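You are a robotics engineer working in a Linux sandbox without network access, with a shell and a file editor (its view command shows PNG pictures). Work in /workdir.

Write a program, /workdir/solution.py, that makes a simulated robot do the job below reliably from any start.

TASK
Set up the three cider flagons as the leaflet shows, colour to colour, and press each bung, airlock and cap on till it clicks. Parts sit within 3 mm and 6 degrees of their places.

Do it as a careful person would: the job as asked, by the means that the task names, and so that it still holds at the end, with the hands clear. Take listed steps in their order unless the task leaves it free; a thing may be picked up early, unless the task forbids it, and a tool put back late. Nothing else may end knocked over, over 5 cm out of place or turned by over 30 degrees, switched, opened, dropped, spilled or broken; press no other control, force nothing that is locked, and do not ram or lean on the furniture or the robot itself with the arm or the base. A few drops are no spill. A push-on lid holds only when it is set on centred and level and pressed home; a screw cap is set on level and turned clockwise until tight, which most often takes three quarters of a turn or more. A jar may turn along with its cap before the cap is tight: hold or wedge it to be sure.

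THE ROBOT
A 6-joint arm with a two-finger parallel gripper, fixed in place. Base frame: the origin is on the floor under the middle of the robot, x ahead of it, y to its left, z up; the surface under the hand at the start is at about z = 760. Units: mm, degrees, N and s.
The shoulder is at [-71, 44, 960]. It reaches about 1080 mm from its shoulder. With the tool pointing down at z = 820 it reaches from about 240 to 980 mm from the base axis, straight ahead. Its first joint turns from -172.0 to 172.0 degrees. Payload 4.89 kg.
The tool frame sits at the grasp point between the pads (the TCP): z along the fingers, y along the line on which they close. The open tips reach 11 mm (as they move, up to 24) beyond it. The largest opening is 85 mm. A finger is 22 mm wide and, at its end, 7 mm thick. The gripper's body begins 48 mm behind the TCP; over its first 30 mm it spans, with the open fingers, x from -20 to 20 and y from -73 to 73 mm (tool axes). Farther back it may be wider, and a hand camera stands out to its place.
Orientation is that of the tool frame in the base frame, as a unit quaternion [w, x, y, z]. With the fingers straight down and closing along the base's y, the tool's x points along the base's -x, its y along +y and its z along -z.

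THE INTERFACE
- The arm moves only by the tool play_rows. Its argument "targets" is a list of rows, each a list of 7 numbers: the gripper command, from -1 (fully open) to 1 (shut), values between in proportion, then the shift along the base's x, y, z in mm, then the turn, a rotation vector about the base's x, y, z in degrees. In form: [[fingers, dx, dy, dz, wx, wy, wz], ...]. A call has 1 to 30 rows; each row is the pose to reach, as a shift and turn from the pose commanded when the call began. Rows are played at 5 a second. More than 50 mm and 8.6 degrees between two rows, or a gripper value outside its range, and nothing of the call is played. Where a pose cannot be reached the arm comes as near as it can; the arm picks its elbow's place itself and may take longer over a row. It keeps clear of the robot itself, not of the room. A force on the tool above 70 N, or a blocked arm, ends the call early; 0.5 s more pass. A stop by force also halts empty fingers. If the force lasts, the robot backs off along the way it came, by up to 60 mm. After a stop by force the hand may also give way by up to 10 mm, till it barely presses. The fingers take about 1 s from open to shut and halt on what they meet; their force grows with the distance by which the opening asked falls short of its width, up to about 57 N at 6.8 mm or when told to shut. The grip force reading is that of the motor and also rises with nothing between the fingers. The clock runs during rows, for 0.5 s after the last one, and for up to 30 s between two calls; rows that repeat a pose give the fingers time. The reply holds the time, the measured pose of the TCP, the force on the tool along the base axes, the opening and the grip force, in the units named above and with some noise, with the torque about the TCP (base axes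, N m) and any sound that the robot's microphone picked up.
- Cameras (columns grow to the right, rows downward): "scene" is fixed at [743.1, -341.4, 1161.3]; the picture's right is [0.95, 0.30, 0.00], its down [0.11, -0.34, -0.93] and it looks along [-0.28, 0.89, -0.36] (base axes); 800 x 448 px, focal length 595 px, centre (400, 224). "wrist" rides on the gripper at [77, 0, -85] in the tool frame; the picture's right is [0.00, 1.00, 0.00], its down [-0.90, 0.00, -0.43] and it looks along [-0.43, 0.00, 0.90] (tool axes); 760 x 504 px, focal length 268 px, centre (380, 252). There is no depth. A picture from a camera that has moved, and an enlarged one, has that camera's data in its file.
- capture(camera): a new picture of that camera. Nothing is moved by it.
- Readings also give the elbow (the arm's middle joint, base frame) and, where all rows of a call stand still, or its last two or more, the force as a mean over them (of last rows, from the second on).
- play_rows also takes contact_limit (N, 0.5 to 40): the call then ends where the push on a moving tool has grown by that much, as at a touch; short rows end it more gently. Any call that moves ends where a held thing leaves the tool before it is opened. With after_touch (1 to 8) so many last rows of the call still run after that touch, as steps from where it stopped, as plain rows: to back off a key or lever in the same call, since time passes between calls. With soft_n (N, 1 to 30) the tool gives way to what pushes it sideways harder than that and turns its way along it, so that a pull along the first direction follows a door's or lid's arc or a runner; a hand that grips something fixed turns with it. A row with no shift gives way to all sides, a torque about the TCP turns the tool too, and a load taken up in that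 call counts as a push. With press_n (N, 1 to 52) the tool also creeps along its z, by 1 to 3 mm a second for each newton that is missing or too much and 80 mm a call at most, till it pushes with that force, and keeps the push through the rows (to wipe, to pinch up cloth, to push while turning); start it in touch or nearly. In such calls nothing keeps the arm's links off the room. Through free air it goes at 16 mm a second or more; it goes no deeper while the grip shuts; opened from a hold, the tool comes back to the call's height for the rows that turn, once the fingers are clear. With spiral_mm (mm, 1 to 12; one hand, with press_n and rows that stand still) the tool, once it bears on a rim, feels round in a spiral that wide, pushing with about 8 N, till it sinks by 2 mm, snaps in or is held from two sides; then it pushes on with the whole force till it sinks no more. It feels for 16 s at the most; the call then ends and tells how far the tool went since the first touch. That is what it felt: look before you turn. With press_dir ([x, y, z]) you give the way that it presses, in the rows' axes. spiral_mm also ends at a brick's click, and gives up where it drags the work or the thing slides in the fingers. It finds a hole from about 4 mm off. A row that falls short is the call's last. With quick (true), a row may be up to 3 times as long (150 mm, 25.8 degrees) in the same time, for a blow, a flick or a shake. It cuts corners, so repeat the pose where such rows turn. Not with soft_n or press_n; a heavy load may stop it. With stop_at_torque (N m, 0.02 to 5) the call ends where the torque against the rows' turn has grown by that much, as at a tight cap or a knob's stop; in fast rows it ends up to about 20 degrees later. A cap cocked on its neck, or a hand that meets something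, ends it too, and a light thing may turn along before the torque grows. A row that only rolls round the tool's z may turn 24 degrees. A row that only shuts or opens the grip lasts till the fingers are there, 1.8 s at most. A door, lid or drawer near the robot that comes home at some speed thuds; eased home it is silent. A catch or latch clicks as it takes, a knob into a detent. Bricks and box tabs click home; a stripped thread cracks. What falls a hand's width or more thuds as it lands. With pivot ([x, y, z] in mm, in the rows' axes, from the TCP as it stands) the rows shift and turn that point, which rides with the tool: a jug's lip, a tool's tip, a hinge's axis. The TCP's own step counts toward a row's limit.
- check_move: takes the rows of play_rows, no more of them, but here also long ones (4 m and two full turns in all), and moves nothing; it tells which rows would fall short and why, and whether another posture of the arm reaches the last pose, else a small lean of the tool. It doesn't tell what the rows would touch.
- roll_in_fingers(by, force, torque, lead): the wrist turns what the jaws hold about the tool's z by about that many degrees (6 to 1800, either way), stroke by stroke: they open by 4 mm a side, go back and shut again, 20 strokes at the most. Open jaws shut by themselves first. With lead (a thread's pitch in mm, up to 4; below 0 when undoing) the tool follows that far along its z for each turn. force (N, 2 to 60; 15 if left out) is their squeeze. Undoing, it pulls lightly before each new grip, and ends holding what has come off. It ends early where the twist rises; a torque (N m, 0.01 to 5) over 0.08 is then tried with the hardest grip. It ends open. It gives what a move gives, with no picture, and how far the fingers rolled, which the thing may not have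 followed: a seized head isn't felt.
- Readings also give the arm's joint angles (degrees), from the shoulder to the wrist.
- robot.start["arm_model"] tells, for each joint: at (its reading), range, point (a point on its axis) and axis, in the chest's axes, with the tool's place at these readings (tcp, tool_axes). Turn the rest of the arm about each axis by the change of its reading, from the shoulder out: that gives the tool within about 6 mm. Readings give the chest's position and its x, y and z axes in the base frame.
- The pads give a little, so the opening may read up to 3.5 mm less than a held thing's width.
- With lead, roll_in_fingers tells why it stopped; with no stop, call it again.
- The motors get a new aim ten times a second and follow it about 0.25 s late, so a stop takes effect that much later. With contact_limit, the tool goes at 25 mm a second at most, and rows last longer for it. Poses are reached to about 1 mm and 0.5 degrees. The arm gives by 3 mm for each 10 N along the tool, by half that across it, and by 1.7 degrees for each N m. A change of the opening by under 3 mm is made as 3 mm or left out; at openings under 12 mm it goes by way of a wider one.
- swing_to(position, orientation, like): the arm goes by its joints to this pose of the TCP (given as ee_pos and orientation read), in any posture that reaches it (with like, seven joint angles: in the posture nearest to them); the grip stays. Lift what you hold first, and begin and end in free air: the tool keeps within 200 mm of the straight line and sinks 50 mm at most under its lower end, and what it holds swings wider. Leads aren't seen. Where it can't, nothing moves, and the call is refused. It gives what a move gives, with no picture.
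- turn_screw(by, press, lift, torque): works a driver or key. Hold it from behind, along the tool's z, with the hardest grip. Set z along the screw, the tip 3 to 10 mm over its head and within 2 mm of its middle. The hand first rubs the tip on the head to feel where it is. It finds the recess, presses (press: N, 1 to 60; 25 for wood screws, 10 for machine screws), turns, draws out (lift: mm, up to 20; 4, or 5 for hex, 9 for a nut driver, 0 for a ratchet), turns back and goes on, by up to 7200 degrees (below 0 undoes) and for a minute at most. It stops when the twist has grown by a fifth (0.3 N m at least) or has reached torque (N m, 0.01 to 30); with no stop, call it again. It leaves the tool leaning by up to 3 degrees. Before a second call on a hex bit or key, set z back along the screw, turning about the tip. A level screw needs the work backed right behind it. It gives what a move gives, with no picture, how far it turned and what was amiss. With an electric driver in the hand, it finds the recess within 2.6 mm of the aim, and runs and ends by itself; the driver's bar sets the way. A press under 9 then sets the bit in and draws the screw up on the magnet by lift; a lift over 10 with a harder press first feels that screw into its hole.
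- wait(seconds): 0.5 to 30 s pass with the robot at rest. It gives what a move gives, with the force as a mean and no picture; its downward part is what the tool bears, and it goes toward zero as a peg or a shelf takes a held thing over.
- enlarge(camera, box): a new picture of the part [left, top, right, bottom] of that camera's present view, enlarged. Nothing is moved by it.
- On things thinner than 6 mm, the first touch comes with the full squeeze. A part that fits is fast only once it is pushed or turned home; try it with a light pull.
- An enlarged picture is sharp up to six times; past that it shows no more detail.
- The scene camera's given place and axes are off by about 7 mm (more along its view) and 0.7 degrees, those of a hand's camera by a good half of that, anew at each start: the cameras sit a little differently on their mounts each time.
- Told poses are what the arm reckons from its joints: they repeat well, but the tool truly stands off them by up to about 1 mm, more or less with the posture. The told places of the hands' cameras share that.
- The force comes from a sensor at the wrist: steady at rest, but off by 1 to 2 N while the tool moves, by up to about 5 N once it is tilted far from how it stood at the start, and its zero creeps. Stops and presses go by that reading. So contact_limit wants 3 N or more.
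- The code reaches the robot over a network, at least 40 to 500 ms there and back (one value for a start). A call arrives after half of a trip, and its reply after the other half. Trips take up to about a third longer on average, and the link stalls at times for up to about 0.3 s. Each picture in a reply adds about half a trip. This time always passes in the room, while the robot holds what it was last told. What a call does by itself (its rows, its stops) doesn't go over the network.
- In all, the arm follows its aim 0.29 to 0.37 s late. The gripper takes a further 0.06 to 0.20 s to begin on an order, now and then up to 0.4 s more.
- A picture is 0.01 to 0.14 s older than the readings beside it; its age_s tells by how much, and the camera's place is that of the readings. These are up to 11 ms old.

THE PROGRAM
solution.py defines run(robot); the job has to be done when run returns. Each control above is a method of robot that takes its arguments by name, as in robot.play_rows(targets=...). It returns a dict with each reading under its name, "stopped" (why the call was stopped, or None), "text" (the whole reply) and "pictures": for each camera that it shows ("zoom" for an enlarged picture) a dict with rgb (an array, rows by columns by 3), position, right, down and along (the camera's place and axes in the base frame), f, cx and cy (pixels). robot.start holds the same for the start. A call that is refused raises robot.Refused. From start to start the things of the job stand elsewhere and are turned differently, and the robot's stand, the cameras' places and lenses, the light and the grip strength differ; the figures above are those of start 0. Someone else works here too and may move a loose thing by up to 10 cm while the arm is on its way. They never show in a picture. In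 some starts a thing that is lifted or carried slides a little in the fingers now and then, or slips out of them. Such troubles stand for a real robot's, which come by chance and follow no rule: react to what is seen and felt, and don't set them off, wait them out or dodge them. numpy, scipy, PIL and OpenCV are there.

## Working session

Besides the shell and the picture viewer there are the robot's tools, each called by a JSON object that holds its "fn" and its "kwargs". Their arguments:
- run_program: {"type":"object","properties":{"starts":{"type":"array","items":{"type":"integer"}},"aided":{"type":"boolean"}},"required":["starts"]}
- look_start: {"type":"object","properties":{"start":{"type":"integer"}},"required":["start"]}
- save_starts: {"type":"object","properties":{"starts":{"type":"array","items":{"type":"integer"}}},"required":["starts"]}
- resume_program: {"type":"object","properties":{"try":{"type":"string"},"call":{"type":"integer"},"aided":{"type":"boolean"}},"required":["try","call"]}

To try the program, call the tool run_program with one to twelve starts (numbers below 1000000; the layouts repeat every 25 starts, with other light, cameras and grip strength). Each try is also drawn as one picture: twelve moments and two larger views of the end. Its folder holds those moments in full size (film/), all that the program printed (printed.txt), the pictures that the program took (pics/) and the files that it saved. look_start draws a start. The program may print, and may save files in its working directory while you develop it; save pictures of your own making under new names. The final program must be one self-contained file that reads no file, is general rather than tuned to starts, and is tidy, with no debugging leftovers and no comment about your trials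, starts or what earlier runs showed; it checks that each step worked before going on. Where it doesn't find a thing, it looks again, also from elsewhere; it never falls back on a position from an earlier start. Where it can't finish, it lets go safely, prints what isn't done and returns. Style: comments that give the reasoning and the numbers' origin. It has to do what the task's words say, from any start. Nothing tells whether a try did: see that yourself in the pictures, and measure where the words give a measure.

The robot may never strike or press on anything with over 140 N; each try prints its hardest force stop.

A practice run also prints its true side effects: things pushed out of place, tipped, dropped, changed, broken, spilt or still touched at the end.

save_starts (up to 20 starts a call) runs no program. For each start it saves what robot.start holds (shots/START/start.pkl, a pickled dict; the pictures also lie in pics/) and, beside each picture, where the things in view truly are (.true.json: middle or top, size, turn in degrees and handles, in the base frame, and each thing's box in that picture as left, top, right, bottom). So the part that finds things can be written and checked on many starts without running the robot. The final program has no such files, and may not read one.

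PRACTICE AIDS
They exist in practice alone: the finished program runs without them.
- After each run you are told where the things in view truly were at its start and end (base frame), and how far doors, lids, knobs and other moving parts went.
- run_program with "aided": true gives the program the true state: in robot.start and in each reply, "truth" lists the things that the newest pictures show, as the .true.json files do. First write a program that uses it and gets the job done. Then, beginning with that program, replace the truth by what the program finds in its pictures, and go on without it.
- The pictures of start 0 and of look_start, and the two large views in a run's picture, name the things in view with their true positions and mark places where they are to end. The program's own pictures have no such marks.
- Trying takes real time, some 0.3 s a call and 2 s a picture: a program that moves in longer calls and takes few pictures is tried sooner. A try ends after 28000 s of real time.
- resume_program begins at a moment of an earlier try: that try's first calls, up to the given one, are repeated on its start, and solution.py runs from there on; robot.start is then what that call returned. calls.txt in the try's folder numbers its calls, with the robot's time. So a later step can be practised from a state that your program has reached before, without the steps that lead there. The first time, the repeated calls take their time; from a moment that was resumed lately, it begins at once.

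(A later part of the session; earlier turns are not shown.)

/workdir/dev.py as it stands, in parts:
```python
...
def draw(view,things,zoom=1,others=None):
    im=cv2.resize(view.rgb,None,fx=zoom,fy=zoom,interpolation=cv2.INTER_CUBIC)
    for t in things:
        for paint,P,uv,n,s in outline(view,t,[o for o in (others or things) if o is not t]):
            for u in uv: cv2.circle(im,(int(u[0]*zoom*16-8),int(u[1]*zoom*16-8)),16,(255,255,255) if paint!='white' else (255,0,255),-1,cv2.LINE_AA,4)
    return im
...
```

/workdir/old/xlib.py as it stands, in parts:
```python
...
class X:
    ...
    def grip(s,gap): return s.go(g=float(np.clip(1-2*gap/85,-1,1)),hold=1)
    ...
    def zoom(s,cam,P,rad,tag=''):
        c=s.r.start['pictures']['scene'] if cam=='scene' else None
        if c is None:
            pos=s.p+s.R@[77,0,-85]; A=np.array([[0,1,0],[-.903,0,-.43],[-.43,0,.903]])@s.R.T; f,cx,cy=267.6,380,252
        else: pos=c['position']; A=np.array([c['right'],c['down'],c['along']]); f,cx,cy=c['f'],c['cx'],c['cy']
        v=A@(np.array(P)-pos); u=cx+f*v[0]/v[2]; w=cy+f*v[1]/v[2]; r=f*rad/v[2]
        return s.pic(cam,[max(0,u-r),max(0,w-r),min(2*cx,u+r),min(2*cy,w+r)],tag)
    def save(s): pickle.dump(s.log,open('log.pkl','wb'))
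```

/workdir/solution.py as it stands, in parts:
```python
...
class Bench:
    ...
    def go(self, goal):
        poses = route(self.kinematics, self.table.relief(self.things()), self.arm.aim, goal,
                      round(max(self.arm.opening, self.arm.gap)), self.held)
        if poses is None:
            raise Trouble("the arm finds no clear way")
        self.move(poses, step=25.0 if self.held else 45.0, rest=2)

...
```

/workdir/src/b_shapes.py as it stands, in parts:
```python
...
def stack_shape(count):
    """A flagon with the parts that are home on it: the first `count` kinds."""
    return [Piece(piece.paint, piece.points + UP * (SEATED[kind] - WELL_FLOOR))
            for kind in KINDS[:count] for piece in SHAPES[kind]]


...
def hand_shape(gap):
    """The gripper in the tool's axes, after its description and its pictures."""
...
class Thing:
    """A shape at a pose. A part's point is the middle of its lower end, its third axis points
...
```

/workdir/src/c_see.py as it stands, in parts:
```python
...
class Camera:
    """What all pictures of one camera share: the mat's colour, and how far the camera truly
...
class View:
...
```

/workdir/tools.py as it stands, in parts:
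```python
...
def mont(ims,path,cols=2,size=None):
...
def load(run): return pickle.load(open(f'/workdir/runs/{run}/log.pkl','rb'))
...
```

```bash
cd /workdir; head -150 runs/011_start3/printed.txt | cut -c1-190
```

```text
16 t0   label 1.00 red err [-0.3  1.4  0.4] tilt 0/0 label -0
16 t0   label 0.00 yellow err [-0.8  1.6  0.4] tilt 0/0 label -1
16 t0   label 0.00 blue err [-1.3  1.   0.4] tilt 0/0 label -1
27 t0 survey: level 739.7 mount [3.37, 1.03, 6.78, 0.23, -0.03, 0.12] missing [] cpu 24
35 t0   label 1.00 red err [-0.6  0.5  0.2] tilt 0/0 label -0
35 t0 inspect red flagon at [-219.     5.    67.5] err [-0.6  0.5  0.2] tilt 0/0 label -0 
35 t0   take cost 0.0 lean 0/0 open 52/52
46 t0   held gap 34.1/50N moved [-1.  -0.1  1.3] [-0.  -4.6  0. ] err [-1.5  1.  -2. ] tilt 5/0 label -0
48 t0   held gap 34.1/50N moved [ 0.9  0.  -1.4] [ 0.1  4.8 -0. ] err [-0.   0.3 -0.4] tilt 5/5 label -1
53 t145   lowered to -0.0 xy [-0.4  0.1] F [-0.7 -0.1 -4.7]
63 t0   label 1.00 red err [-0.4  0.4  0.2] tilt 0/0 label -0
63 t0 inspect red flagon at [-107.8    0.2   73.5] err [-0.4  0.4  0.2] tilt 0/0 label -0 
74 t0   label 0.00 yellow err [-1.2  0.1  0.2] tilt 0/0 label -1
76 t0   label 0.00 yellow err [-1.2  0.1  0.2] tilt 0/0 label -1
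78 t0   label 0.00 yellow err [-1.2  0.1  0.2] tilt 0/0 label -1
80 t0   label 0.00 yellow err [-1.2  0.1  0.2] tilt 0/0 label -1
80 t0 inspect yellow flagon at [-242.1  156.9   67.5] err [-1.2  0.1  0.2] tilt 0/0 label -1 
80 t0   take cost 3.4 lean 30/30 open 52/52
90 t0   held gap 33.6/50N moved [ 1.2 -0.   2.1] [-0.   0.2 -0. ] err [-0.7  1.  -1.2] tilt 0/0 label -5
93 t0   held gap 33.6/50N moved [-0.4 -0.  -1.5] [ 0.  -0.9 -0. ] err [ 0.4  0.7 -0.7] tilt 1/0 label -4
95 t235   lowered to 0.1 xy [ 0.3 -0.3] F [-0.7  1.3 -3.6]
105 t0   label 0.98 yellow err [0.  0.2 0.2] tilt 0/0 label -0
105 t0 inspect yellow flagon at [-0.6 -0.2 73.5] err [0.  0.2 0.2] tilt 0/0 label -0 
105 t0   take cost 0.0 lean 0/0 open 52/52
115 t0   held gap 33.6/50N moved [-1.1 -0.   1.3] [ 0.  -4.7  0. ] err [-1.1  1.1 -2.1] tilt 5/0 label 0
117 t0   held gap 33.6/50N moved [-0.3  0.  -0.3] [ 0.  -0.8  0. ] err [-1.8  0.7 -1.9] tilt 1/5 label 0
122 t283   lowered to 10.1 xy [ 0.  -0.2] F [ 0.1  0.  -6. ]
124 t0   held gap 33.6/50N moved [-0.1 -0.  -0.1] [-0.  -0.2  0. ] err [-1.4  0.8 -1.5] tilt 0/5 label 0
129 t294   lowered to 10.4 xy [0.4 0.7] F [-0.5  0.1 -4.7]
131 t0   held gap 33.6/50N moved [-0.  0. -0.] [-0. -0.  0.] err [-2.   0.8 -1.3] tilt 0/5 label 0
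136 t305   lowered to 9.7 xy [-0.1 -0.2] F [-1.2  1.1 -5.8]
Trying again: the yellow flagon does not find its way in
139 t0   held gap 33.6/49N moved [-0.  0. -0.] [ 0.  -0.1  0. ] err [-1.6  0.9 -1.4] tilt 0/5 label -0
144 t317   lowered to 9.9 xy [ 0.2 -0.6] F [-0.1  0.4 -5.5]
154 t0   label 0.33 yellow err [-4.5  1.4 -6.8] tilt 0/12 label 12
156 t0   label 0.77 yellow err [-4.5  1.4 -6.8] tilt 0/12 label 12
156 t0 inspect yellow flagon at [-6.7 -7.5 73.5] err [-4.5  1.4 -6.8] tilt 0/12 label 12 
156 t0   take cost 0.0 lean 0/0 open 52/52
Trying again: the yellow flagon is no longer where it was seen
169 t0   label 1.00 blue err [-0.7  1.1  0.2] tilt 0/0 label -0
169 t0 inspect blue flagon at [-229.8 -235.8   67.5] err [-0.7  1.1  0.2] tilt 0/0 label -0 
169 t0   take cost 0.0 lean 0/0 open 52/52
179 t0   held gap 34.1/50N moved [-1.3 -0.3  1.2] [-0.  -4.6  0. ] err [-1.2  0.7 -1.7] tilt 5/0 label -0
182 t0   held gap 34.1/50N moved [ 1.   0.  -1.8] [ 0.2  4.4 -0. ] err [ 0.2  0.4 -0.3] tilt 5/5 label -1
187 t405   lowered to 0.6 xy [ 0.6 -0.2] F [ 0.2  0.5 -5.6]
197 t0   label 1.00 blue err [-0.1  0.5  0.2] tilt 0/0 label -1
197 t0 inspect blue flagon at [109.4   0.1  73.5] err [-0.1  0.5  0.2] tilt 0/0 label -1 
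206 t0   label 0.03 yellow err [-1.5 -0.2 -6.8] tilt 0/12 label 20
208 t0   label 0.33 yellow err [-1.5 -0.2 -6.8] tilt 0/12 label 7
210 t0   label 0.79 yellow err [-1.5 -0.2 -6.8] tilt 0/12 label 7
210 t0 inspect yellow flagon at [-3.5 -6.5 73.5] err [-1.5 -0.2 -6.8] tilt 0/12 label 7 
210 t0   take cost 0.0 lean 0/0 open 52/52
Trying again: the fingers met something on their way to the yellow flagon
225 t0   label 0.37 yellow err [-1.1 -0.7 -5.8] tilt 0/10 label 8
227 t0   label 0.88 yellow err [-1.1 -0.7 -5.8] tilt 0/10 label 8
227 t0 inspect yellow flagon at [-2.2 -7.3 73.5] err [-1.1 -0.7 -5.8] tilt 0/10 label 8 
227 t0   take cost 0.0 lean 0/0 open 52/52
Trying again: the fingers met something on their way to the yellow flagon
242 t0   label 0.48 yellow err [-1.3 -0.  -5.8] tilt 0/10 label 4
242 t0 inspect yellow flagon at [-2.7 -6.9 73.5] err [-1.3 -0.  -5.8] tilt 0/10 label 4 
242 t0   take cost 0.0 lean 0/0 open 52/52
Trying again: the fingers met something on their way to the yellow flagon
257 t0   label 0.57 yellow err [-1.3 -0.2 -5.8] tilt 0/10 label 5
257 t0 inspect yellow flagon at [-2.6 -7.  73.5] err [-1.3 -0.2 -5.8] tilt 0/10 label 5 
257 t0   take cost 0.0 lean 0/0 open 52/52
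Trying again: the fingers met something on their way to the yellow flagon
270 t0 inspect red bung at [ 253.6 -122.7   13. ] err [-0.3  0.7 -0.3] tilt 0/0 
270 t0   take cost 1.6 lean 0/0 open 49/49
Trying again: the fingers shut to 28 mm on the red bung
285 t0 inspect red bung at [ 253.5 -122.9   13. ] err [-0.5  0.6 -0.3] tilt 0/0 
285 t0   take cost 1.6 lean 0/0 open 49/49
Trying again: the fingers shut to 27 mm on the red bung
299 t0 inspect red bung at [ 254.  -121.9   13. ] err [-0.4  1.  -0.3] tilt 0/0 
299 t0   take cost 1.6 lean 0/0 open 49/49
Trying again: the fingers shut to 27 mm on the red bung
314 t0 inspect blue bung at [97.2 85.6 13. ] err [-0.2  1.5 -0.3] tilt 0/0 
314 t0   take cost 6.3 lean 0/0 open 49/49
325 t0   held gap 28.1/6N moved [-0.2 -0.   0.3] [ 0.   0.5 -0. ] err [-0.5  0.4 -0.4] tilt 1/0
330 t0   held gap 28.1/6N moved [-0.2  0.   0.2] [-0.   0.3 -0. ] err [-0.1  1.5 -1. ] tilt 1/0
335 t690   lowered to 10.2 xy [0.8 0. ] F [0.5 0.5 1.7]
360 t728    ! [] stopped in row 6: the held thing left the tool; the commanded pose is now the measured one F [-0.6, 0.6, -0.4]
Trying again: stopped in row 6: the held thing left the tool; the commanded pose is now the measured one
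366 t0 inspect blue bung at [102.    0.6 142.2] err [ -1.    4.1 -12.2] tilt 19/180 free
366 t0   take cost 3.7 lean 4/15 open 49/49
377 t0   held gap 29.5/14N moved [ 0.1 -0.  -0.3] [-0.  -0.7  0. ] err [ -0.4   1.8 -11.8] tilt 18/180
379 t0   held gap 29.5/14N moved [-0.7 -0.  -0.5] [ 0.  -1.7 -0. ] err [  0.2  -1.2 -11.4] tilt 1/162
384 t775   lowered to 0.3 xy [ 0.4 -0.3] F [ 0.5 -0.3 -0.5]
Trying again: the blue bung has not clicked; its top was met 5 mm above its place
413 t0 inspect blue bung at [108.1  -0.1 131.3] err [ 13.9  63.3 -98.1] tilt 2/152 free
Trying again: no grasp brings the blue bung to its place
413 t0 PARK ('blue', 'bung')
Trying again: the yellow cap is no longer where it was seen
419 t0 PARK ('blue', 'bung')
425 t0 inspect blue bung at [109.   -0.4 131. ] err [ 14.3  62.4 -87.4] tilt 12/152 free
433 t0   label 0.72 yellow err [-2.3  1.2 -5.8] tilt 0/10 label 7
433 t0 inspect yellow flagon at [-4.4 -6.8 73.5] err [-2.3  1.2 -5.8] tilt 0/10 label 7 
433 t0   take cost 0.0 lean 0/0 open 52/52
434 t862    ! ['heard: thud']  F [-2.4, 0.5, 0.8]
443 t0   held gap 32.4/48N moved [-0.4  0.6 -0.2] [-0.1  0.5  0. ] err [-0.8  0.4 -0.8] tilt 0/1 label 15
445 t0   held gap 32.4/48N moved [-1.2  0.1  1.3] [ 0.1 -4.8  0. ] err [-0.4 -0.5 -1.7] tilt 5/1 label 15
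450 t892   lowered to 1.6 xy [0.3 0.9] F [-0.8  0.8 -5.5]
452 t896 PARK ('blue', 'bung')
Trying again: the yellow airlock is no longer where it was seen
458 t0 PARK ('blue', 'bung')
464 t0 inspect blue bung at [109.1  -0.7 131.1] err [-17.9 188.2 117.8] tilt 14/0 free
Trying again: there is no room to take hold of the blue bung
464 t0 PARK ('blue', 'bung')
470 t0 inspect blue bung at [108.8  -0.3 130.7] err [-17.8 188.6 117.3] tilt 15/0 free
Trying again: there is no room to take hold of the blue bung
476 t0 inspect red bung at [ 254.4 -120.8   13. ] err [-0.4  0.5 -0.3] tilt 0/0 
476 t0   take cost 1.6 lean 0/0 open 49/49
Trying again: the fingers shut to 26 mm on the red bung
492 t0 inspect red bung at [ 254.6 -120.9   13. ] err [-0.3  0.3 -0.3] tilt 0/0 
492 t0   take cost 1.6 lean 0/0 open 49/49
Trying again: the fingers shut to 27 mm on the red bung
506 t0 inspect red bung at [ 254.4 -120.8   13. ] err [-0.4  0.4 -0.3] tilt 0/0 
506 t0   take cost 1.6 lean 0/0 open 49/49
Trying again: the fingers shut to 26 mm on the red bung
520 t0 inspect blue bung at [108.8   0.  130.1] err [-17.6 188.9 116.8] tilt 11/0 free
Trying again: no grasp brings the blue bung to its place
526 t0 inspect blue bung at [108.6  -0.1 130.2] err [-17.8 188.9 116.9] tilt 11/0 free
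Trying again: no grasp brings the blue bung to its place
532 t0 inspect blue bung at [108.6  -0.  130. ] err [-17.8 189.  116.7] tilt 11/0 free
Trying again: no grasp brings the blue bung to its place
538 t0 inspect red bung at [ 254.2 -120.7   13. ] err [-0.4  0.7 -0.3] tilt 0/0 
538 t0   take cost 1.6 lean 0/0 open 49/49
Trying again: the fingers shut to 27 mm on the red bung
552 t0 inspect blue bung at [108.9  -0.2 130.2] err [-17.6 188.7 116.8] tilt 12/0 free
Trying again: no grasp brings the blue bung to its place
Not in place: yellow flagon, red bung, yellow bung, blue bung, red airlock, yellow airlock, blue airlock, red cap, yellow cap, blue cap.
553 t1082 end cpu 91
```

View /workdir/runs/011_start3/film.png

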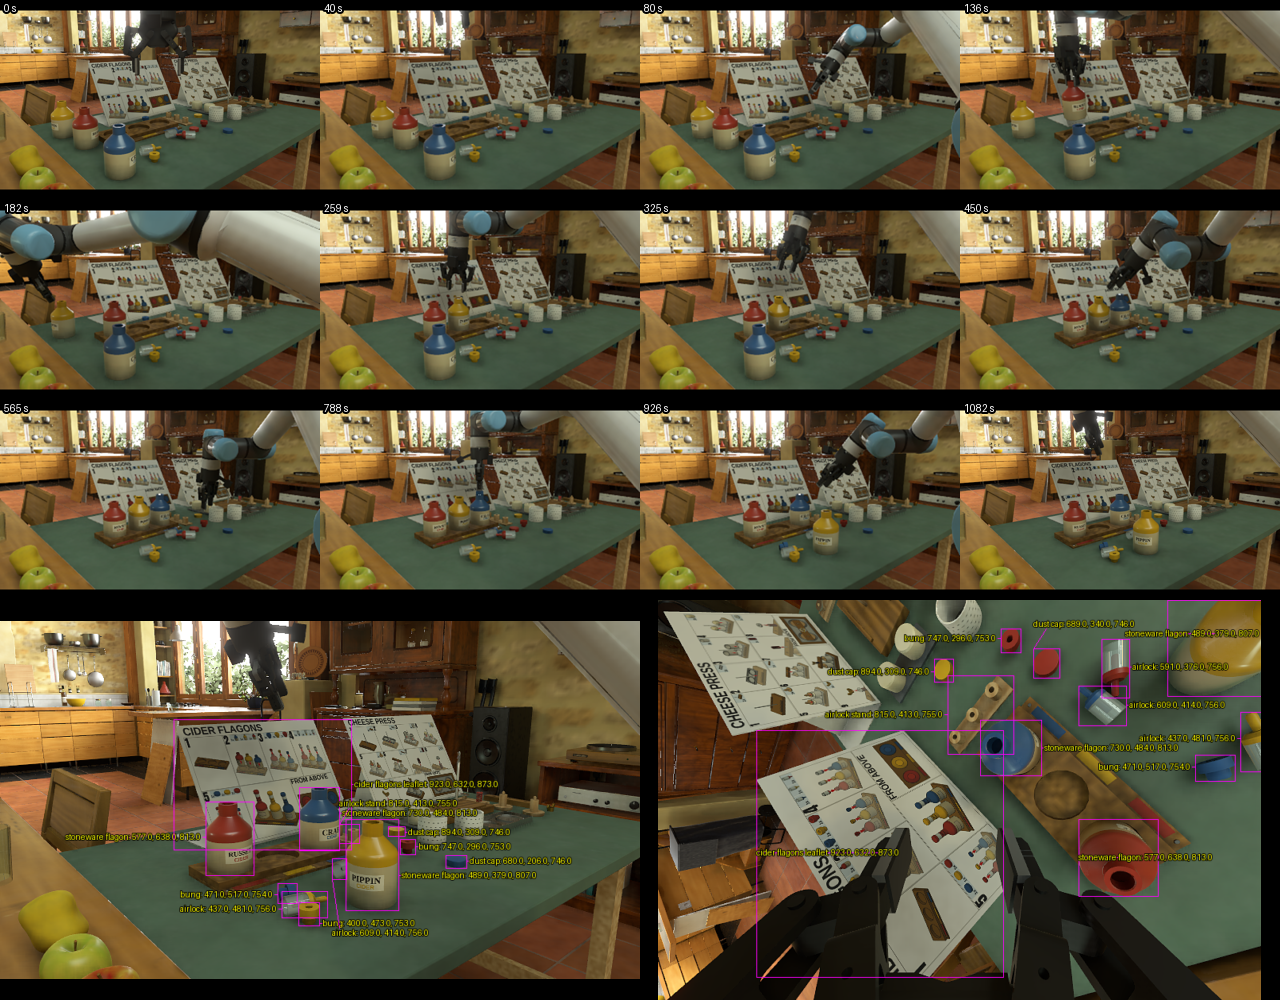

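```bash
cd /workdir; cat >> dev.py <<'E'
from PIL import Image
def undump(d):
    if d is None: return None
    k,c,pose,n,fr=d; t=Thing(k,c,pose,stack_shape({5:2,8:3,9:4}[n]) if k=='flagon' and n>3 else None); t.freedom=fr; return t
class Rec:
    def __init__(s,run,e):
        s.e=e; s.call=e['call']; cam=Camera(); cam.mount=e['mount'].copy(); cam.mat=e['mat']
        rgb=np.array(Image.open(glob.glob(f'/workdir/runs/{run}/pics/{e["call"]:03d}_*.png')[0]).convert('RGB'))
        s.view=View(dict(rgb=rgb,position=e['told'][0],right=e['told'][1][:,0],down=e['told'][1][:,1],along=e['told'][1][:,2],f=e['f'],cx=e['centre'][0],cy=e['centre'][1]),cam,Thing('hand',None,e['hand'],hand_shape(round(min(e['gap'],85)))))
        s.things=[undump(d) for d in e['things']]; s.about=undump(e['about']); s.held=undump(e['held']); s.truth=e['truth']
        s.others=[t for t in s.things if not(s.about and t.kind==s.about.kind and t.colour==s.about.colour)]
_logs={}
def rec(run,call):
    if run not in _logs: _logs[run]=load(run)
    return Rec(run,[e for e in _logs[run] if e['call']>=call][0])
def show(run,calls,cols=3,size=.6,path='v/a.png'):
    ims=[]
    for c in calls:
        r=rec(run,c); im=draw(r.view,[r.about] if r.about else r.things,1,r.others if r.about else None)
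        cv2.putText(im,str(r.call),(5,25),0,.8,(255,255,255),2); ims.append(im)
    mont(ims,path,cols,size)
E
python -c "
from dev import *
show('011_start3',[46,48,90,115,325,330,363,366,377],3,.66)
mont([np.array(Image.open('runs/006_start0/pics/'+f).convert('RGB'))[:448,:760] for f in ('025_zoom.png','029_zoom.png')],'v/b.png',2,.66)
"
```

```text
Traceback (most recent call last):
  File "<string>", line 3, in <module>
    show('011_start3',[46,48,90,115,325,330,363,366,377],3,.66)
    ~~~~^^^^^^^^^^^^^^^^^^^^^^^^^^^^^^^^^^^^^^^^^^^^^^^^^^^^^^^
  File "/workdir/dev.py", line 52, in show
    r=rec(run,c); im=draw(r.view,[r.about] if r.about else r.things,1,r.others if r.about else None)
  File "/workdir/dev.py", line 48, in rec
    return Rec(run,[e for e in _logs[run] if e['call']>=call][0])
  File "/workdir/dev.py", line 41, in __init__
    rgb=np.array(Image.open(glob.glob(f'/workdir/runs/{run}/pics/{e["call"]:03d}_*.png')[0]).convert('RGB'))
                            ~~~~~~~~~~~~~~~~~~~~~~~~~~~~~~~~~~~~~~~~~~~~~~~~~~~~~~~~~~~~^^^
IndexError: list index out of range
```

View /workdir/v/a.png

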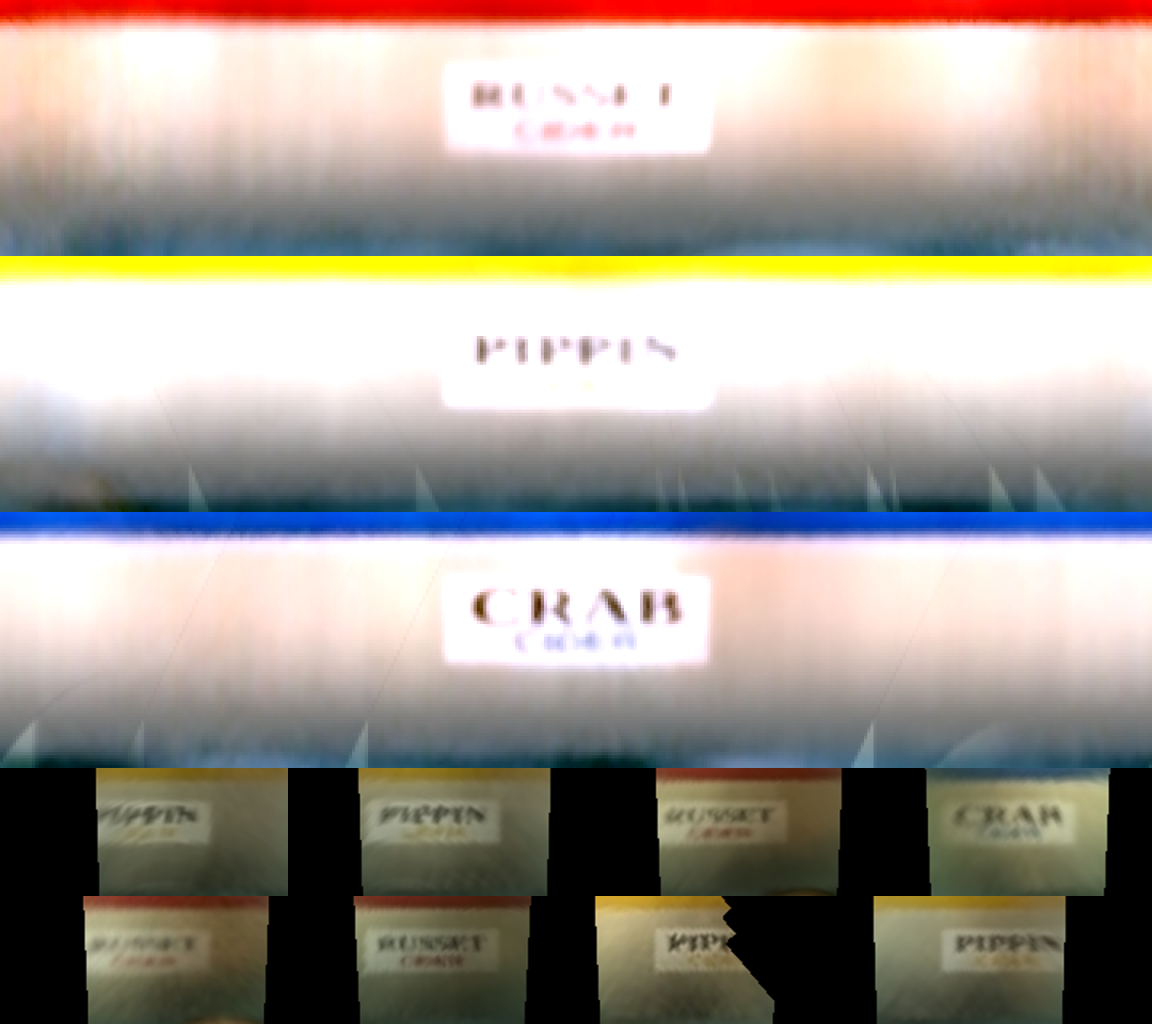

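View /workdir/v/b.png

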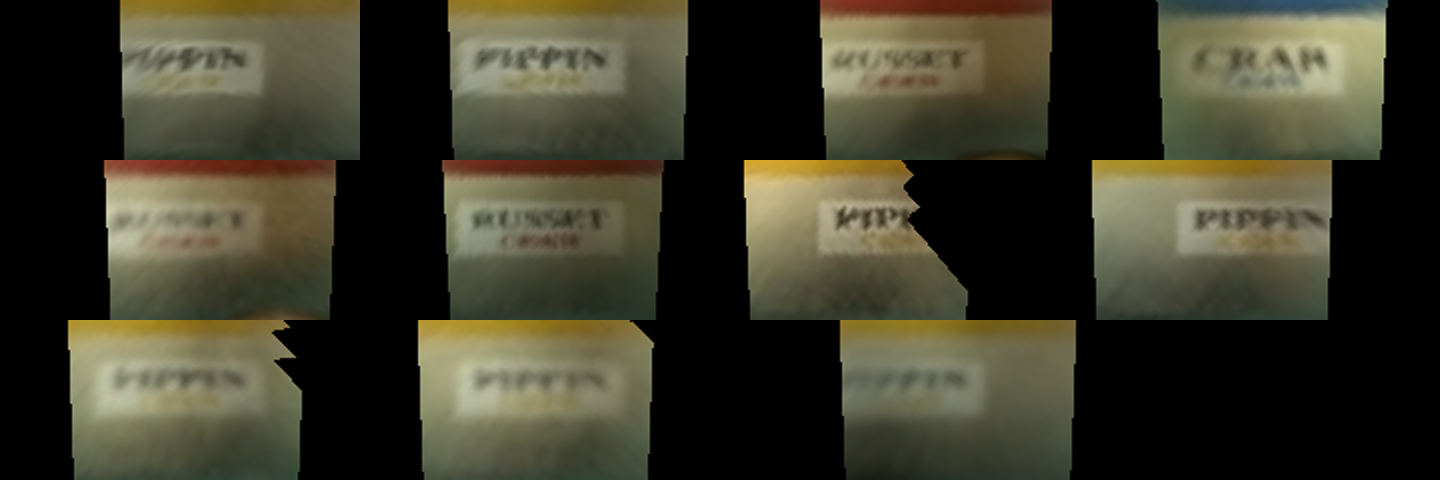

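```bash
cd /workdir; ls runs/011_start3/pics/*.png | xargs -n1 basename | tr '\n' ' ' | cut -c1-900; echo; ls runs/011_start3/pics/*.png | wc -l; python -c "
from tools import *
L=load('011_start3'); print(len(L),[e['call'] for e in L][:40])"; sed -n 330,362p runs/011_start3/calls.txt | tr '\n' ';'
```

```text
000_scene.png 000_wrist.png 004_wrist.png 007_wrist.png 010_wrist.png 014_wrist.png 017_wrist.png 019_wrist.png 022_wrist.png 026_wrist.png 030_wrist.png 033_wrist.png 037_wrist.png 040_wrist.png 041_zoom.png 044_wrist.png 045_zoom.png 047_zoom.png 054_zoom.png 061_zoom.png 064_zoom.png 074_wrist.png 075_zoom.png 078_wrist.png 079_zoom.png 081_zoom.png 084_wrist.png 085_zoom.png 088_wrist.png 089_zoom.png 095_zoom.png 097_zoom.png 099_zoom.png 101_zoom.png 106_zoom.png 113_zoom.png 117_zoom.png 124_wrist.png 125_zoom.png 127_wrist.png 128_zoom.png 130_zoom.png 135_zoom.png 141_zoom.png 144_zoom.png 151_zoom.png 159_zoom.png 168_zoom.png 178_wrist.png 179_zoom.png 181_wrist.png 182_zoom.png 184_zoom.png 186_zoom.png 191_zoom.png 193_wrist.png 194_zoom.png 196_wrist.png 197_zoom.png 201_zoom.png 205_zoom.png 212_zoom.png 215_zoom.png 225_wrist.png 226_zoom.png 228_wrist.png 229_zoom.png 23

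192
190 [3, 5, 7, 10, 12, 14, 16, 19, 22, 24, 27, 29, 30, 32, 33, 35, 40, 46, 48, 57, 58, 60, 61, 63, 65, 66, 69, 70, 74, 76, 78, 80, 84, 90, 93, 99, 100, 102, 103, 105]
330 680.7 s enlarge;331 683.8 s play_rows;332 685.0 s play_rows;333 686.2 s play_rows;334 687.4 s play_rows;335 690.1 s play_rows;336 691.9 s play_rows;337 693.7 s play_rows;338 694.7 s play_rows;339 696.5 s play_rows;340 699.2 s play_rows;341 700.4 s play_rows;342 701.5 s play_rows;343 702.7 s play_rows;344 705.0 s play_rows;345 706.3 s play_rows;346 707.8 s play_rows;347 709.1 s play_rows;348 710.5 s play_rows;349 711.9 s play_rows;350 713.4 s play_rows;351 714.7 s play_rows;352 716.1 s play_rows;353 717.5 s play_rows;354 718.9 s play_rows;355 720.3 s play_rows;356 721.7 s play_rows;357 723.8 s play_rows;358 725.2 s play_rows;359 726.6 s play_rows;360 728.2 s play_rows;361 732.0 s play_rows;362 732.1 s capture;
```

```bash
cd /workdir; python - <<'E'
s=open('dev.py').read()
s=s.replace("""glob.glob(f'/workdir/runs/{run}/pics/{e["call"]:03d}_*.png')[0]""","""sorted([f for f in glob.glob(f'/workdir/runs/{run}/pics/*.png') if '/000_' not in f],key=lambda f:int(f.split('/')[-1].split('_')[0]))[e['n']-len(_logs[run])]""")
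s=s.replace("_logs[run]=load(run)","_logs[run]=[dict(e,n=n) for n,e in enumerate(load(run))]")
open('dev.py','w').write(s)
E
python -c "
from dev import *
show('011_start3',[46,48,90,115,325,330,363,366,377],3,.66)
mont([np.array(Image.open('runs/006_start0/pics/'+f).convert('RGB'))[:448,:760] for f in ('025_zoom.png','029_zoom.png')],'v/b.png',2,.66)
"
```

```text
(no output)
```

View /workdir/v/a.png

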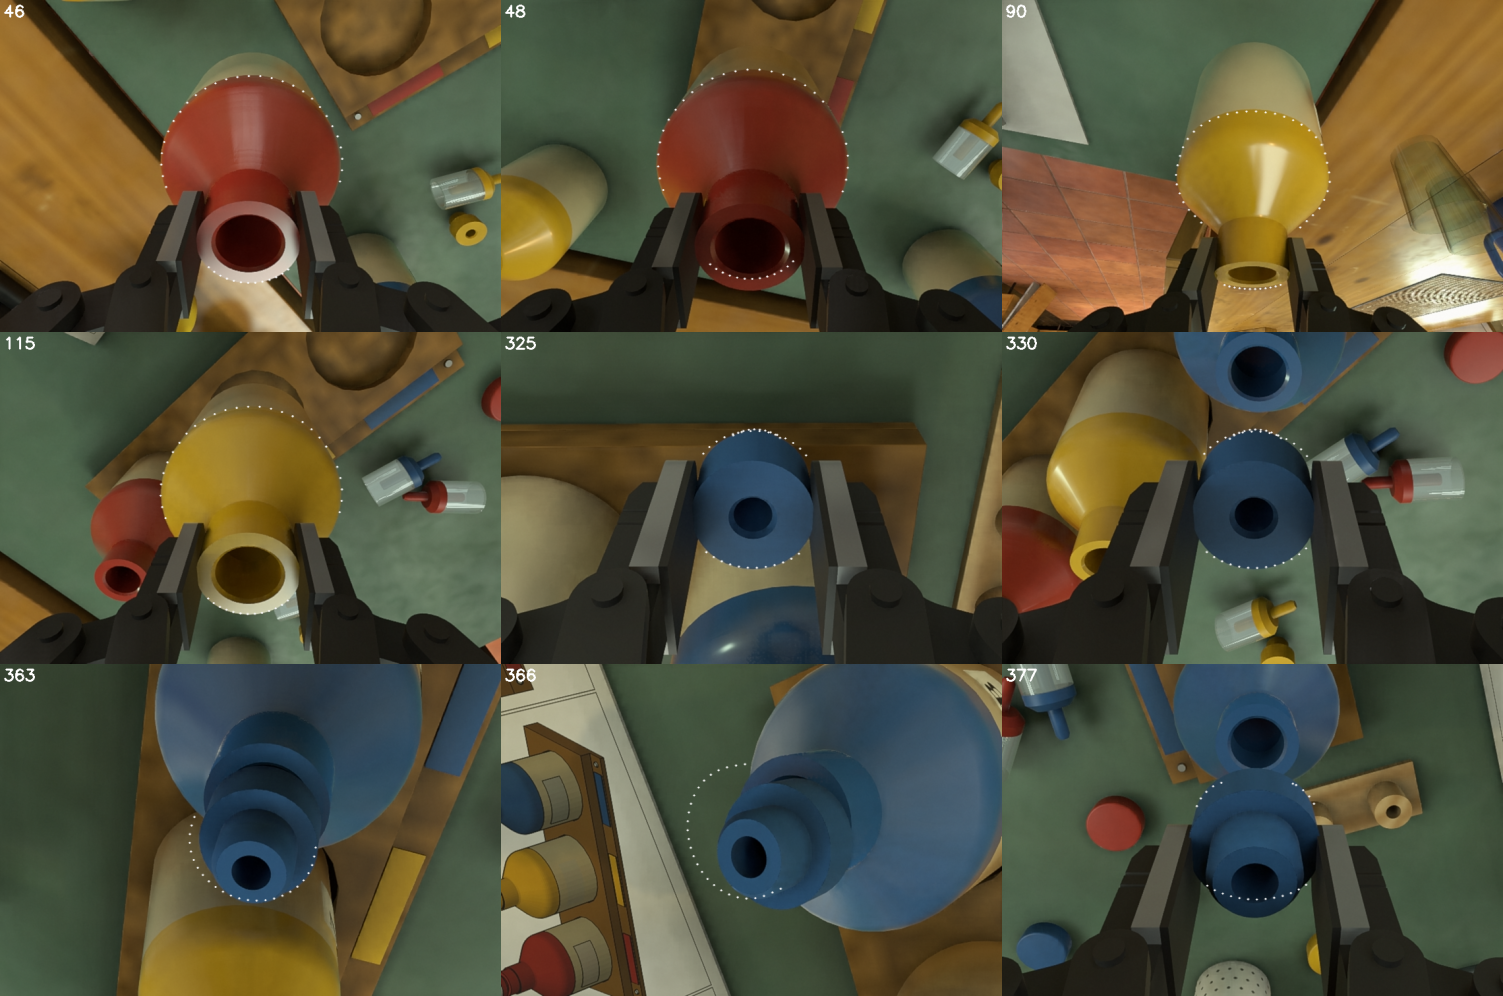

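View /workdir/v/b.png

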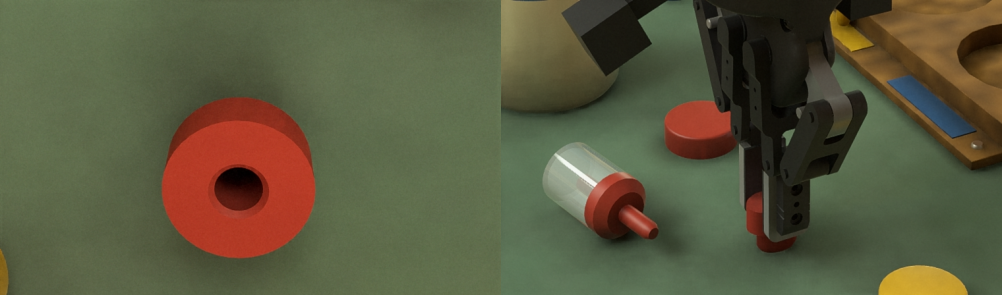

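```bash
cd /workdir; cp old/xlib.py solution.py; cat >> solution.py <<'E'
def run(robot):
    x=X(robot); x.g=1-2*26.5/85
    def sh(tag):
        l=x.last; print(tag,'z %.1f'%l['ee_pos'][2],'cmd %.1f'%x.cp[2],l['ee_pos'][:2],'F',l.get('mean force') or l['force'],'gap',l['finger_gap'],l['gripper_force'],(l['stopped'] or '')[:50],[t for t in l['text'].split('\n') if t.startswith('heard')])
    def tr():
        p=x.zoom('scene',[730,484,890],60); print([(t['centre'],t['tilt']) for t in p['truth'] if t['name']=='bung' and t['centre'][2]>800])
    x.go(hold=2); sh('start'); tr()
    x.grip(49); x.go(x.cp+[0,0,30],hold=2); tr()
    x.grip(0); x.go(x.cp+[0,0,-16],hold=2); sh('above')
    for i in range(20):
        x.go(x.cp+[0,0,-2],step=1,hold=2); sh('press')
        if i%5==4: tr()
        if 'heard' in x.last['text'] or x.last['force'][2]>55: break
    tr(); x.go(x.cp+[0,0,50],step=8,hold=2); sh('up'); tr(); x.save()
E
```

```text
(no output)
```

{"fn": "resume_program", "kwargs": {"try": "011_start3", "call": 335, "aided": true}}

```text
start 3: the program crashed; ended at 692 s after 1 calls; force stops 0; side effects: cider blue bung is still touched; picture: runs/012_start3/film.png
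truly, at the start (base frame, mm): stoneware flagon middle [502.0, 720.0, 807.0], turned -4.0 degrees; stoneware flagon middle [594.0, 844.0, 807.0], turned -130.0 degrees; stoneware flagon middle [324.0, 557.0, 807.0], turned -1.0 degrees; bung middle [745.0, 295.0, 753.0], turned -57.0 degrees; airlock middle [592.0, 376.0, 756.0], turned -177.0 degrees; dust cap middle [689.0, 340.0, 746.0], turned -11.0 degrees; bung middle [400.0, 473.0, 753.0], turned -47.0 degrees; airlock middle [451.0, 489.0, 756.0], turned -151.0 degrees; dust cap middle [894.0, 309.0, 746.0], turned -173.0 degrees; bung middle [782.0, 552.0, 753.0], turned 7.0 degrees; airlock middle [613.0, 417.0, 756.0], turned -142.0 degrees; dust cap middle [680.0, 206.0, 746.0], turned -178.0 degrees; apple middle [105.0, 630.0, 792.0], turned 130.0 degrees; apple middle [169.0, 694.0, 791.0], turned -145.0 degrees; quince middle [258.0, 774.0, 801.0], turned 44.0 degrees
truly, at the end (base frame, mm): stoneware flagon middle [577.0, 638.0, 813.0], turned -45.0 degrees; stoneware flagon middle [647.0, 559.0, 819.0], turned -41.0 degrees; stoneware flagon middle [730.0, 484.0, 814.0], turned -44.0 degrees; bung middle [747.0, 296.0, 753.0], turned -53.0 degrees; airlock middle [592.0, 376.0, 756.0], turned -177.0 degrees; dust cap middle [689.0, 340.0, 746.0], turned -11.0 degrees; bung middle [400.0, 473.0, 753.0], turned -47.0 degrees; airlock middle [451.0, 489.0, 756.0], turned -151.0 degrees; dust cap middle [894.0, 309.0, 746.0], turned -173.0 degrees; bung middle [731.0, 484.0, 892.0], turned -36.0 degrees; airlock middle [613.0, 417.0, 756.0], turned -142.0 degrees; dust cap middle [680.0, 206.0, 746.0], turned -178.0 degrees; airlock stand middle [815.0, 413.0, 755.0], turned -45.0 degrees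; cider flagons leaflet middle [923.0, 632.0, 873.0], turned -42.0 degrees; cheese mould middle [841.0, 231.0, 771.0], turned -45.0 degrees; curd middle [964.0, 247.0, 769.0], turned -45.0 degrees
start z 917.5 cmd 917.5 [731.7, 484.4] F [1.77, 0.58, 1.75] gap 30.5 19.0  []
Traceback (most recent call last):
  File "solution.py", line 54, in run
    x.go(hold=2); sh('start'); tr()
                               ~~^^
  File "solution.py", line 53, in tr
    p=x.zoom('scene',[730,484,890],60); print([(t['centre'],t['tilt']) for t in p['truth'] if t['name']=='bung' and t['centre'][2]>800])
  File "solution.py", line 41, in zoom
    c=s.r.start['pictures']['scene'] if cam=='scene' else None
      ~~~~~~~~~~~~~~~~~~~~~^^^^^^^^^
KeyError: 'scene'
```

```bash
cd /workdir; sed -i "s/    x=X(robot); x.g=1-2\*26.5\/85/    x=X(robot); x.g=1-2*26.5\/85; robot.start['pictures']['scene']=robot.capture(camera='scene')['pictures']['scene']/" solution.py; grep -n "x=X" solution.py
```

```text
49:    x=X(robot); x.g=1-2*26.5/85; robot.start['pictures']['scene']=robot.capture(camera='scene')['pictures']['scene']
```

{"fn": "resume_program", "kwargs": {"try": "011_start3", "call": 335, "aided": true}}

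```text
start 3: the program ran to its end; ended at 727 s after 30 calls; force stops 0; side effects: none; picture: runs/013_start3/film.png
truly, at the start (base frame, mm): stoneware flagon middle [502.0, 720.0, 807.0], turned -4.0 degrees; stoneware flagon middle [594.0, 844.0, 807.0], turned -130.0 degrees; stoneware flagon middle [324.0, 557.0, 807.0], turned -1.0 degrees; bung middle [745.0, 295.0, 753.0], turned -57.0 degrees; airlock middle [592.0, 376.0, 756.0], turned -177.0 degrees; dust cap middle [689.0, 340.0, 746.0], turned -11.0 degrees; bung middle [400.0, 473.0, 753.0], turned -47.0 degrees; airlock middle [451.0, 489.0, 756.0], turned -151.0 degrees; dust cap middle [894.0, 309.0, 746.0], turned -173.0 degrees; bung middle [782.0, 552.0, 753.0], turned 7.0 degrees; airlock middle [613.0, 417.0, 756.0], turned -142.0 degrees; dust cap middle [680.0, 206.0, 746.0], turned -178.0 degrees; apple middle [105.0, 630.0, 792.0], turned 130.0 degrees; apple middle [169.0, 694.0, 791.0], turned -145.0 degrees; quince middle [258.0, 774.0, 801.0], turned 44.0 degrees
truly, at the end (base frame, mm): stoneware flagon middle [577.0, 638.0, 813.0], turned -45.0 degrees; stoneware flagon middle [647.0, 559.0, 819.0], turned -41.0 degrees; stoneware flagon middle [730.0, 484.0, 813.0], turned -44.0 degrees; bung middle [747.0, 296.0, 753.0], turned -53.0 degrees; airlock middle [592.0, 376.0, 756.0], turned -177.0 degrees; dust cap middle [689.0, 340.0, 746.0], turned -11.0 degrees; bung middle [400.0, 473.0, 753.0], turned -47.0 degrees; airlock middle [451.0, 489.0, 756.0], turned -151.0 degrees; dust cap middle [894.0, 309.0, 746.0], turned -173.0 degrees; bung middle [730.0, 484.0, 881.0], turned -46.0 degrees; airlock middle [613.0, 417.0, 756.0], turned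 -142.0 degrees; dust cap middle [680.0, 206.0, 746.0], turned -178.0 degrees; airlock stand middle [815.0, 413.0, 755.0], turned -45.0 degrees; cider flagons leaflet middle [923.0, 632.0, 873.0], turned -42.0 degrees; cheese mould middle [841.0, 231.0, 771.0], turned -45.0 degrees; curd middle [964.0, 247.0, 769.0], turned -45.0 degrees
start z 917.5 cmd 917.5 [731.7, 484.4] F [1.76, 0.54, 1.78] gap 30.5 19.0  []
[([731.0, 484.0, 892.0], 4)]
[([729.0, 486.0, 889.0], 34)]
above z 930.9 cmd 931.5 [731.4, 484.3] F [-0.74, -0.09, 0.02] gap 0.0 40.4  []
press z 930.5 cmd 929.5 [731.4, 484.3] F [-1.1, -0.4, 3.42] gap 0.0 39.6  []
press z 930.3 cmd 927.5 [731.6, 484.4] F [-1.71, -0.79, 7.02] gap 0.0 39.6  []
press z 925.2 cmd 925.5 [731.3, 484.1] F [-1.44, -0.58, 5.69] gap 0.0 40.1  []
press z 923.6 cmd 923.5 [731.5, 484.2] F [-1.01, 0.39, 1.41] gap 0.0 40.0  []
press z 923.2 cmd 921.5 [732.0, 484.0] F [-0.41, -0.2, 4.68] gap 0.0 40.3  []
[([730.0, 484.0, 887.0], 2)]
press z 923.2 cmd 919.5 [732.0, 484.0] F [0.51, -1.58, 7.11] gap 0.0 40.3  []
press z 923.0 cmd 917.5 [732.1, 483.6] F [0.37, -1.95, 10.53] gap 0.0 40.1  []
press z 922.7 cmd 915.5 [732.1, 483.6] F [0.05, -2.33, 13.86] gap 0.0 40.7  []
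press z 922.4 cmd 913.5 [731.8, 483.6] F [-0.33, -2.56, 17.3] gap 0.0 39.6  []
press z 922.2 cmd 911.5 [731.8, 483.5] F [-0.54, -2.65, 19.34] gap 0.0 39.4  []
[([730.0, 484.0, 886.0], 0)]
press z 921.9 cmd 909.5 [731.8, 483.5] F [-0.85, -2.87, 22.75] gap 0.0 40.3  []
press z 921.7 cmd 907.5 [731.7, 483.4] F [-1.23, -3.06, 26.32] gap 0.0 40.3  []
press z 921.3 cmd 905.5 [731.7, 483.4] F [-1.61, -3.28, 29.77] gap 0.0 40.3  []
press z 921.2 cmd 903.5 [731.7, 483.4] F [-1.88, -3.38, 31.79] gap 0.0 39.9  []
press z 920.9 cmd 901.5 [731.7, 483.5] F [-2.35, -3.62, 35.07] gap 0.0 40.3  []
[([730.0, 484.0, 885.0], 0)]
press z 917.0 cmd 899.5 [731.8, 483.4] F [-2.73, -2.86, 33.1] gap 0.0 39.5  ['heard: snap']
[([730.0, 484.0, 881.0], 0)]
up z 949.2 cmd 949.5 [730.9, 484.7] F [-0.24, 0.54, -0.08] gap 0.0 40.2  []
[([730.0, 484.0, 881.0], 0)]
```

```bash
cd /workdir; cat runs/013_start3/printed.txt; python -c "
from tools import *
mont([p['rgb'][:,150:650] for p in load('013_start3')],'v/a.png',4,.6)"
```

```text
start z 917.5 cmd 917.5 [731.7, 484.4] F [1.76, 0.54, 1.78] gap 30.5 19.0  []
[([731.0, 484.0, 892.0], 4)]
[([729.0, 486.0, 889.0], 34)]
above z 930.9 cmd 931.5 [731.4, 484.3] F [-0.74, -0.09, 0.02] gap 0.0 40.4  []
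press z 930.5 cmd 929.5 [731.4, 484.3] F [-1.1, -0.4, 3.42] gap 0.0 39.6  []
press z 930.3 cmd 927.5 [731.6, 484.4] F [-1.71, -0.79, 7.02] gap 0.0 39.6  []
press z 925.2 cmd 925.5 [731.3, 484.1] F [-1.44, -0.58, 5.69] gap 0.0 40.1  []
press z 923.6 cmd 923.5 [731.5, 484.2] F [-1.01, 0.39, 1.41] gap 0.0 40.0  []
press z 923.2 cmd 921.5 [732.0, 484.0] F [-0.41, -0.2, 4.68] gap 0.0 40.3  []
[([730.0, 484.0, 887.0], 2)]
press z 923.2 cmd 919.5 [732.0, 484.0] F [0.51, -1.58, 7.11] gap 0.0 40.3  []
press z 923.0 cmd 917.5 [732.1, 483.6] F [0.37, -1.95, 10.53] gap 0.0 40.1  []
press z 922.7 cmd 915.5 [732.1, 483.6] F [0.05, -2.33, 13.86] gap 0.0 40.7  []
press z 922.4 cmd 913.5 [731.8, 483.6] F [-0.33, -2.56, 17.3] gap 0.0 39.6  []
press z 922.2 cmd 911.5 [731.8, 483.5] F [-0.54, -2.65, 19.34] gap 0.0 39.4  []
[([730.0, 484.0, 886.0], 0)]
press z 921.9 cmd 909.5 [731.8, 483.5] F [-0.85, -2.87, 22.75] gap 0.0 40.3  []
press z 921.7 cmd 907.5 [731.7, 483.4] F [-1.23, -3.06, 26.32] gap 0.0 40.3  []
press z 921.3 cmd 905.5 [731.7, 483.4] F [-1.61, -3.28, 29.77] gap 0.0 40.3  []
press z 921.2 cmd 903.5 [731.7, 483.4] F [-1.88, -3.38, 31.79] gap 0.0 39.9  []
press z 920.9 cmd 901.5 [731.7, 483.5] F [-2.35, -3.62, 35.07] gap 0.0 40.3  []
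[([730.0, 484.0, 885.0], 0)]
press z 917.0 cmd 899.5 [731.8, 483.4] F [-2.73, -2.86, 33.1] gap 0.0 39.5  ['heard: snap']
[([730.0, 484.0, 881.0], 0)]
up z 949.2 cmd 949.5 [730.9, 484.7] F [-0.24, 0.54, -0.08] gap 0.0 40.2  []
[([730.0, 484.0, 881.0], 0)]
```

View /workdir/v/a.png

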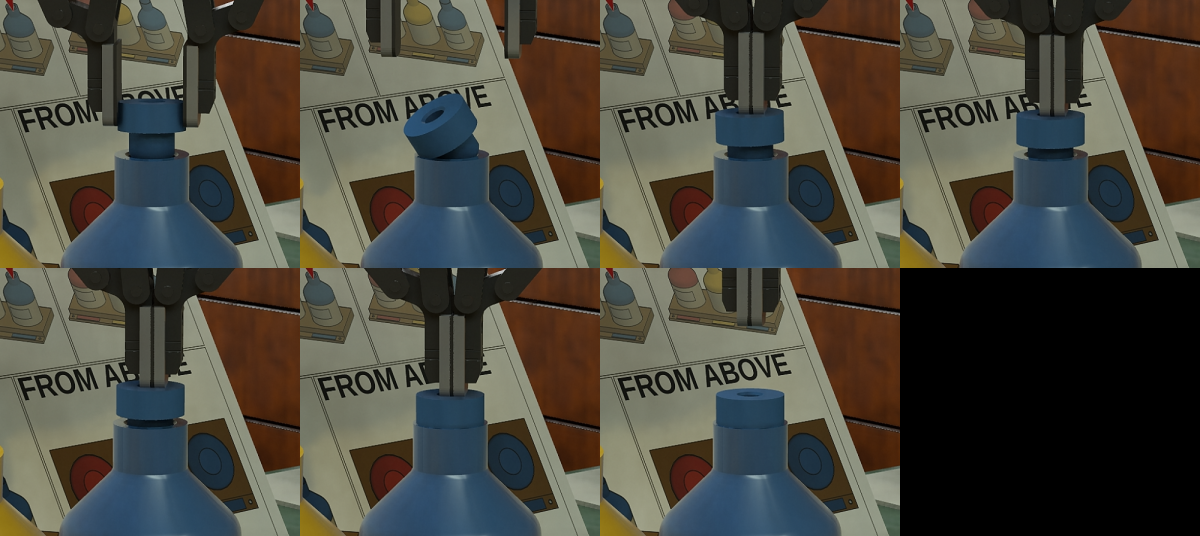

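```bash
cd /workdir; cp old/xlib.py solution.py; cat >> solution.py <<'E'
def run(robot):
    x=X(robot); x.g=1-2*26.5/85; robot.start['pictures']['scene']=robot.capture(camera='scene')['pictures']['scene']
    def sh(tag):
        l=x.last; print(tag,'z %.1f'%l['ee_pos'][2],'cmd %.1f'%x.cp[2],'F',l.get('mean force') or l['force'],'gap',l['finger_gap'],l['gripper_force'],(l['stopped'] or '')[:50],[t for t in l['text'].split('\n') if t.startswith('heard')])
    def tr(P,name,show=True):
        p=x.zoom('scene',P,60); t=min([t for t in p['truth'] if t['name']==name],key=lambda t:np.linalg.norm(np.subtract(t['centre'],P)))
        if show: print(name,t['centre'],t['tilt'])
        return np.array(t['centre'])
    # spiral test from the jammed state
    x.go(hold=3,press_n=12,spiral_mm=3,press_dir=[0,0,-1]); sh('spiral'); print(x.last['text'][-400:]); tr([730,484,890],'bung')
    x.grip(49); x.go(x.cp+[0,0,30],hold=2); tr([730,484,890],'bung')
    x.grip(0)
    for i in range(30):
        x.go(x.cp+[0,0,-3],step=1.5,hold=1)
        if 'heard' in x.last['text'] or x.last['force'][2]>55: sh('press'); break
    x.go([*x.cp[:2],1000]); x.grip(49)
    for z in (778.5,775):
        b=tr([747,296,753],'bung')
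        x.go([b[0],b[1],x.cp[2]]); x.go([b[0],b[1],z],hold=2)
        for g in (33,30,27,24,21,18):
            x.grip(g); sh('ask %d'%g); x.go(hold=4); sh('   later')
        tr(b,'bung'); x.go(x.cp+[0,0,20],hold=4); sh('lift'); tr(b,'bung'); x.go(x.cp-[0,0,19.5],hold=2); x.grip(49); x.go(x.cp+[0,0,40])
    x.save()
E
```

```text
(no output)
```

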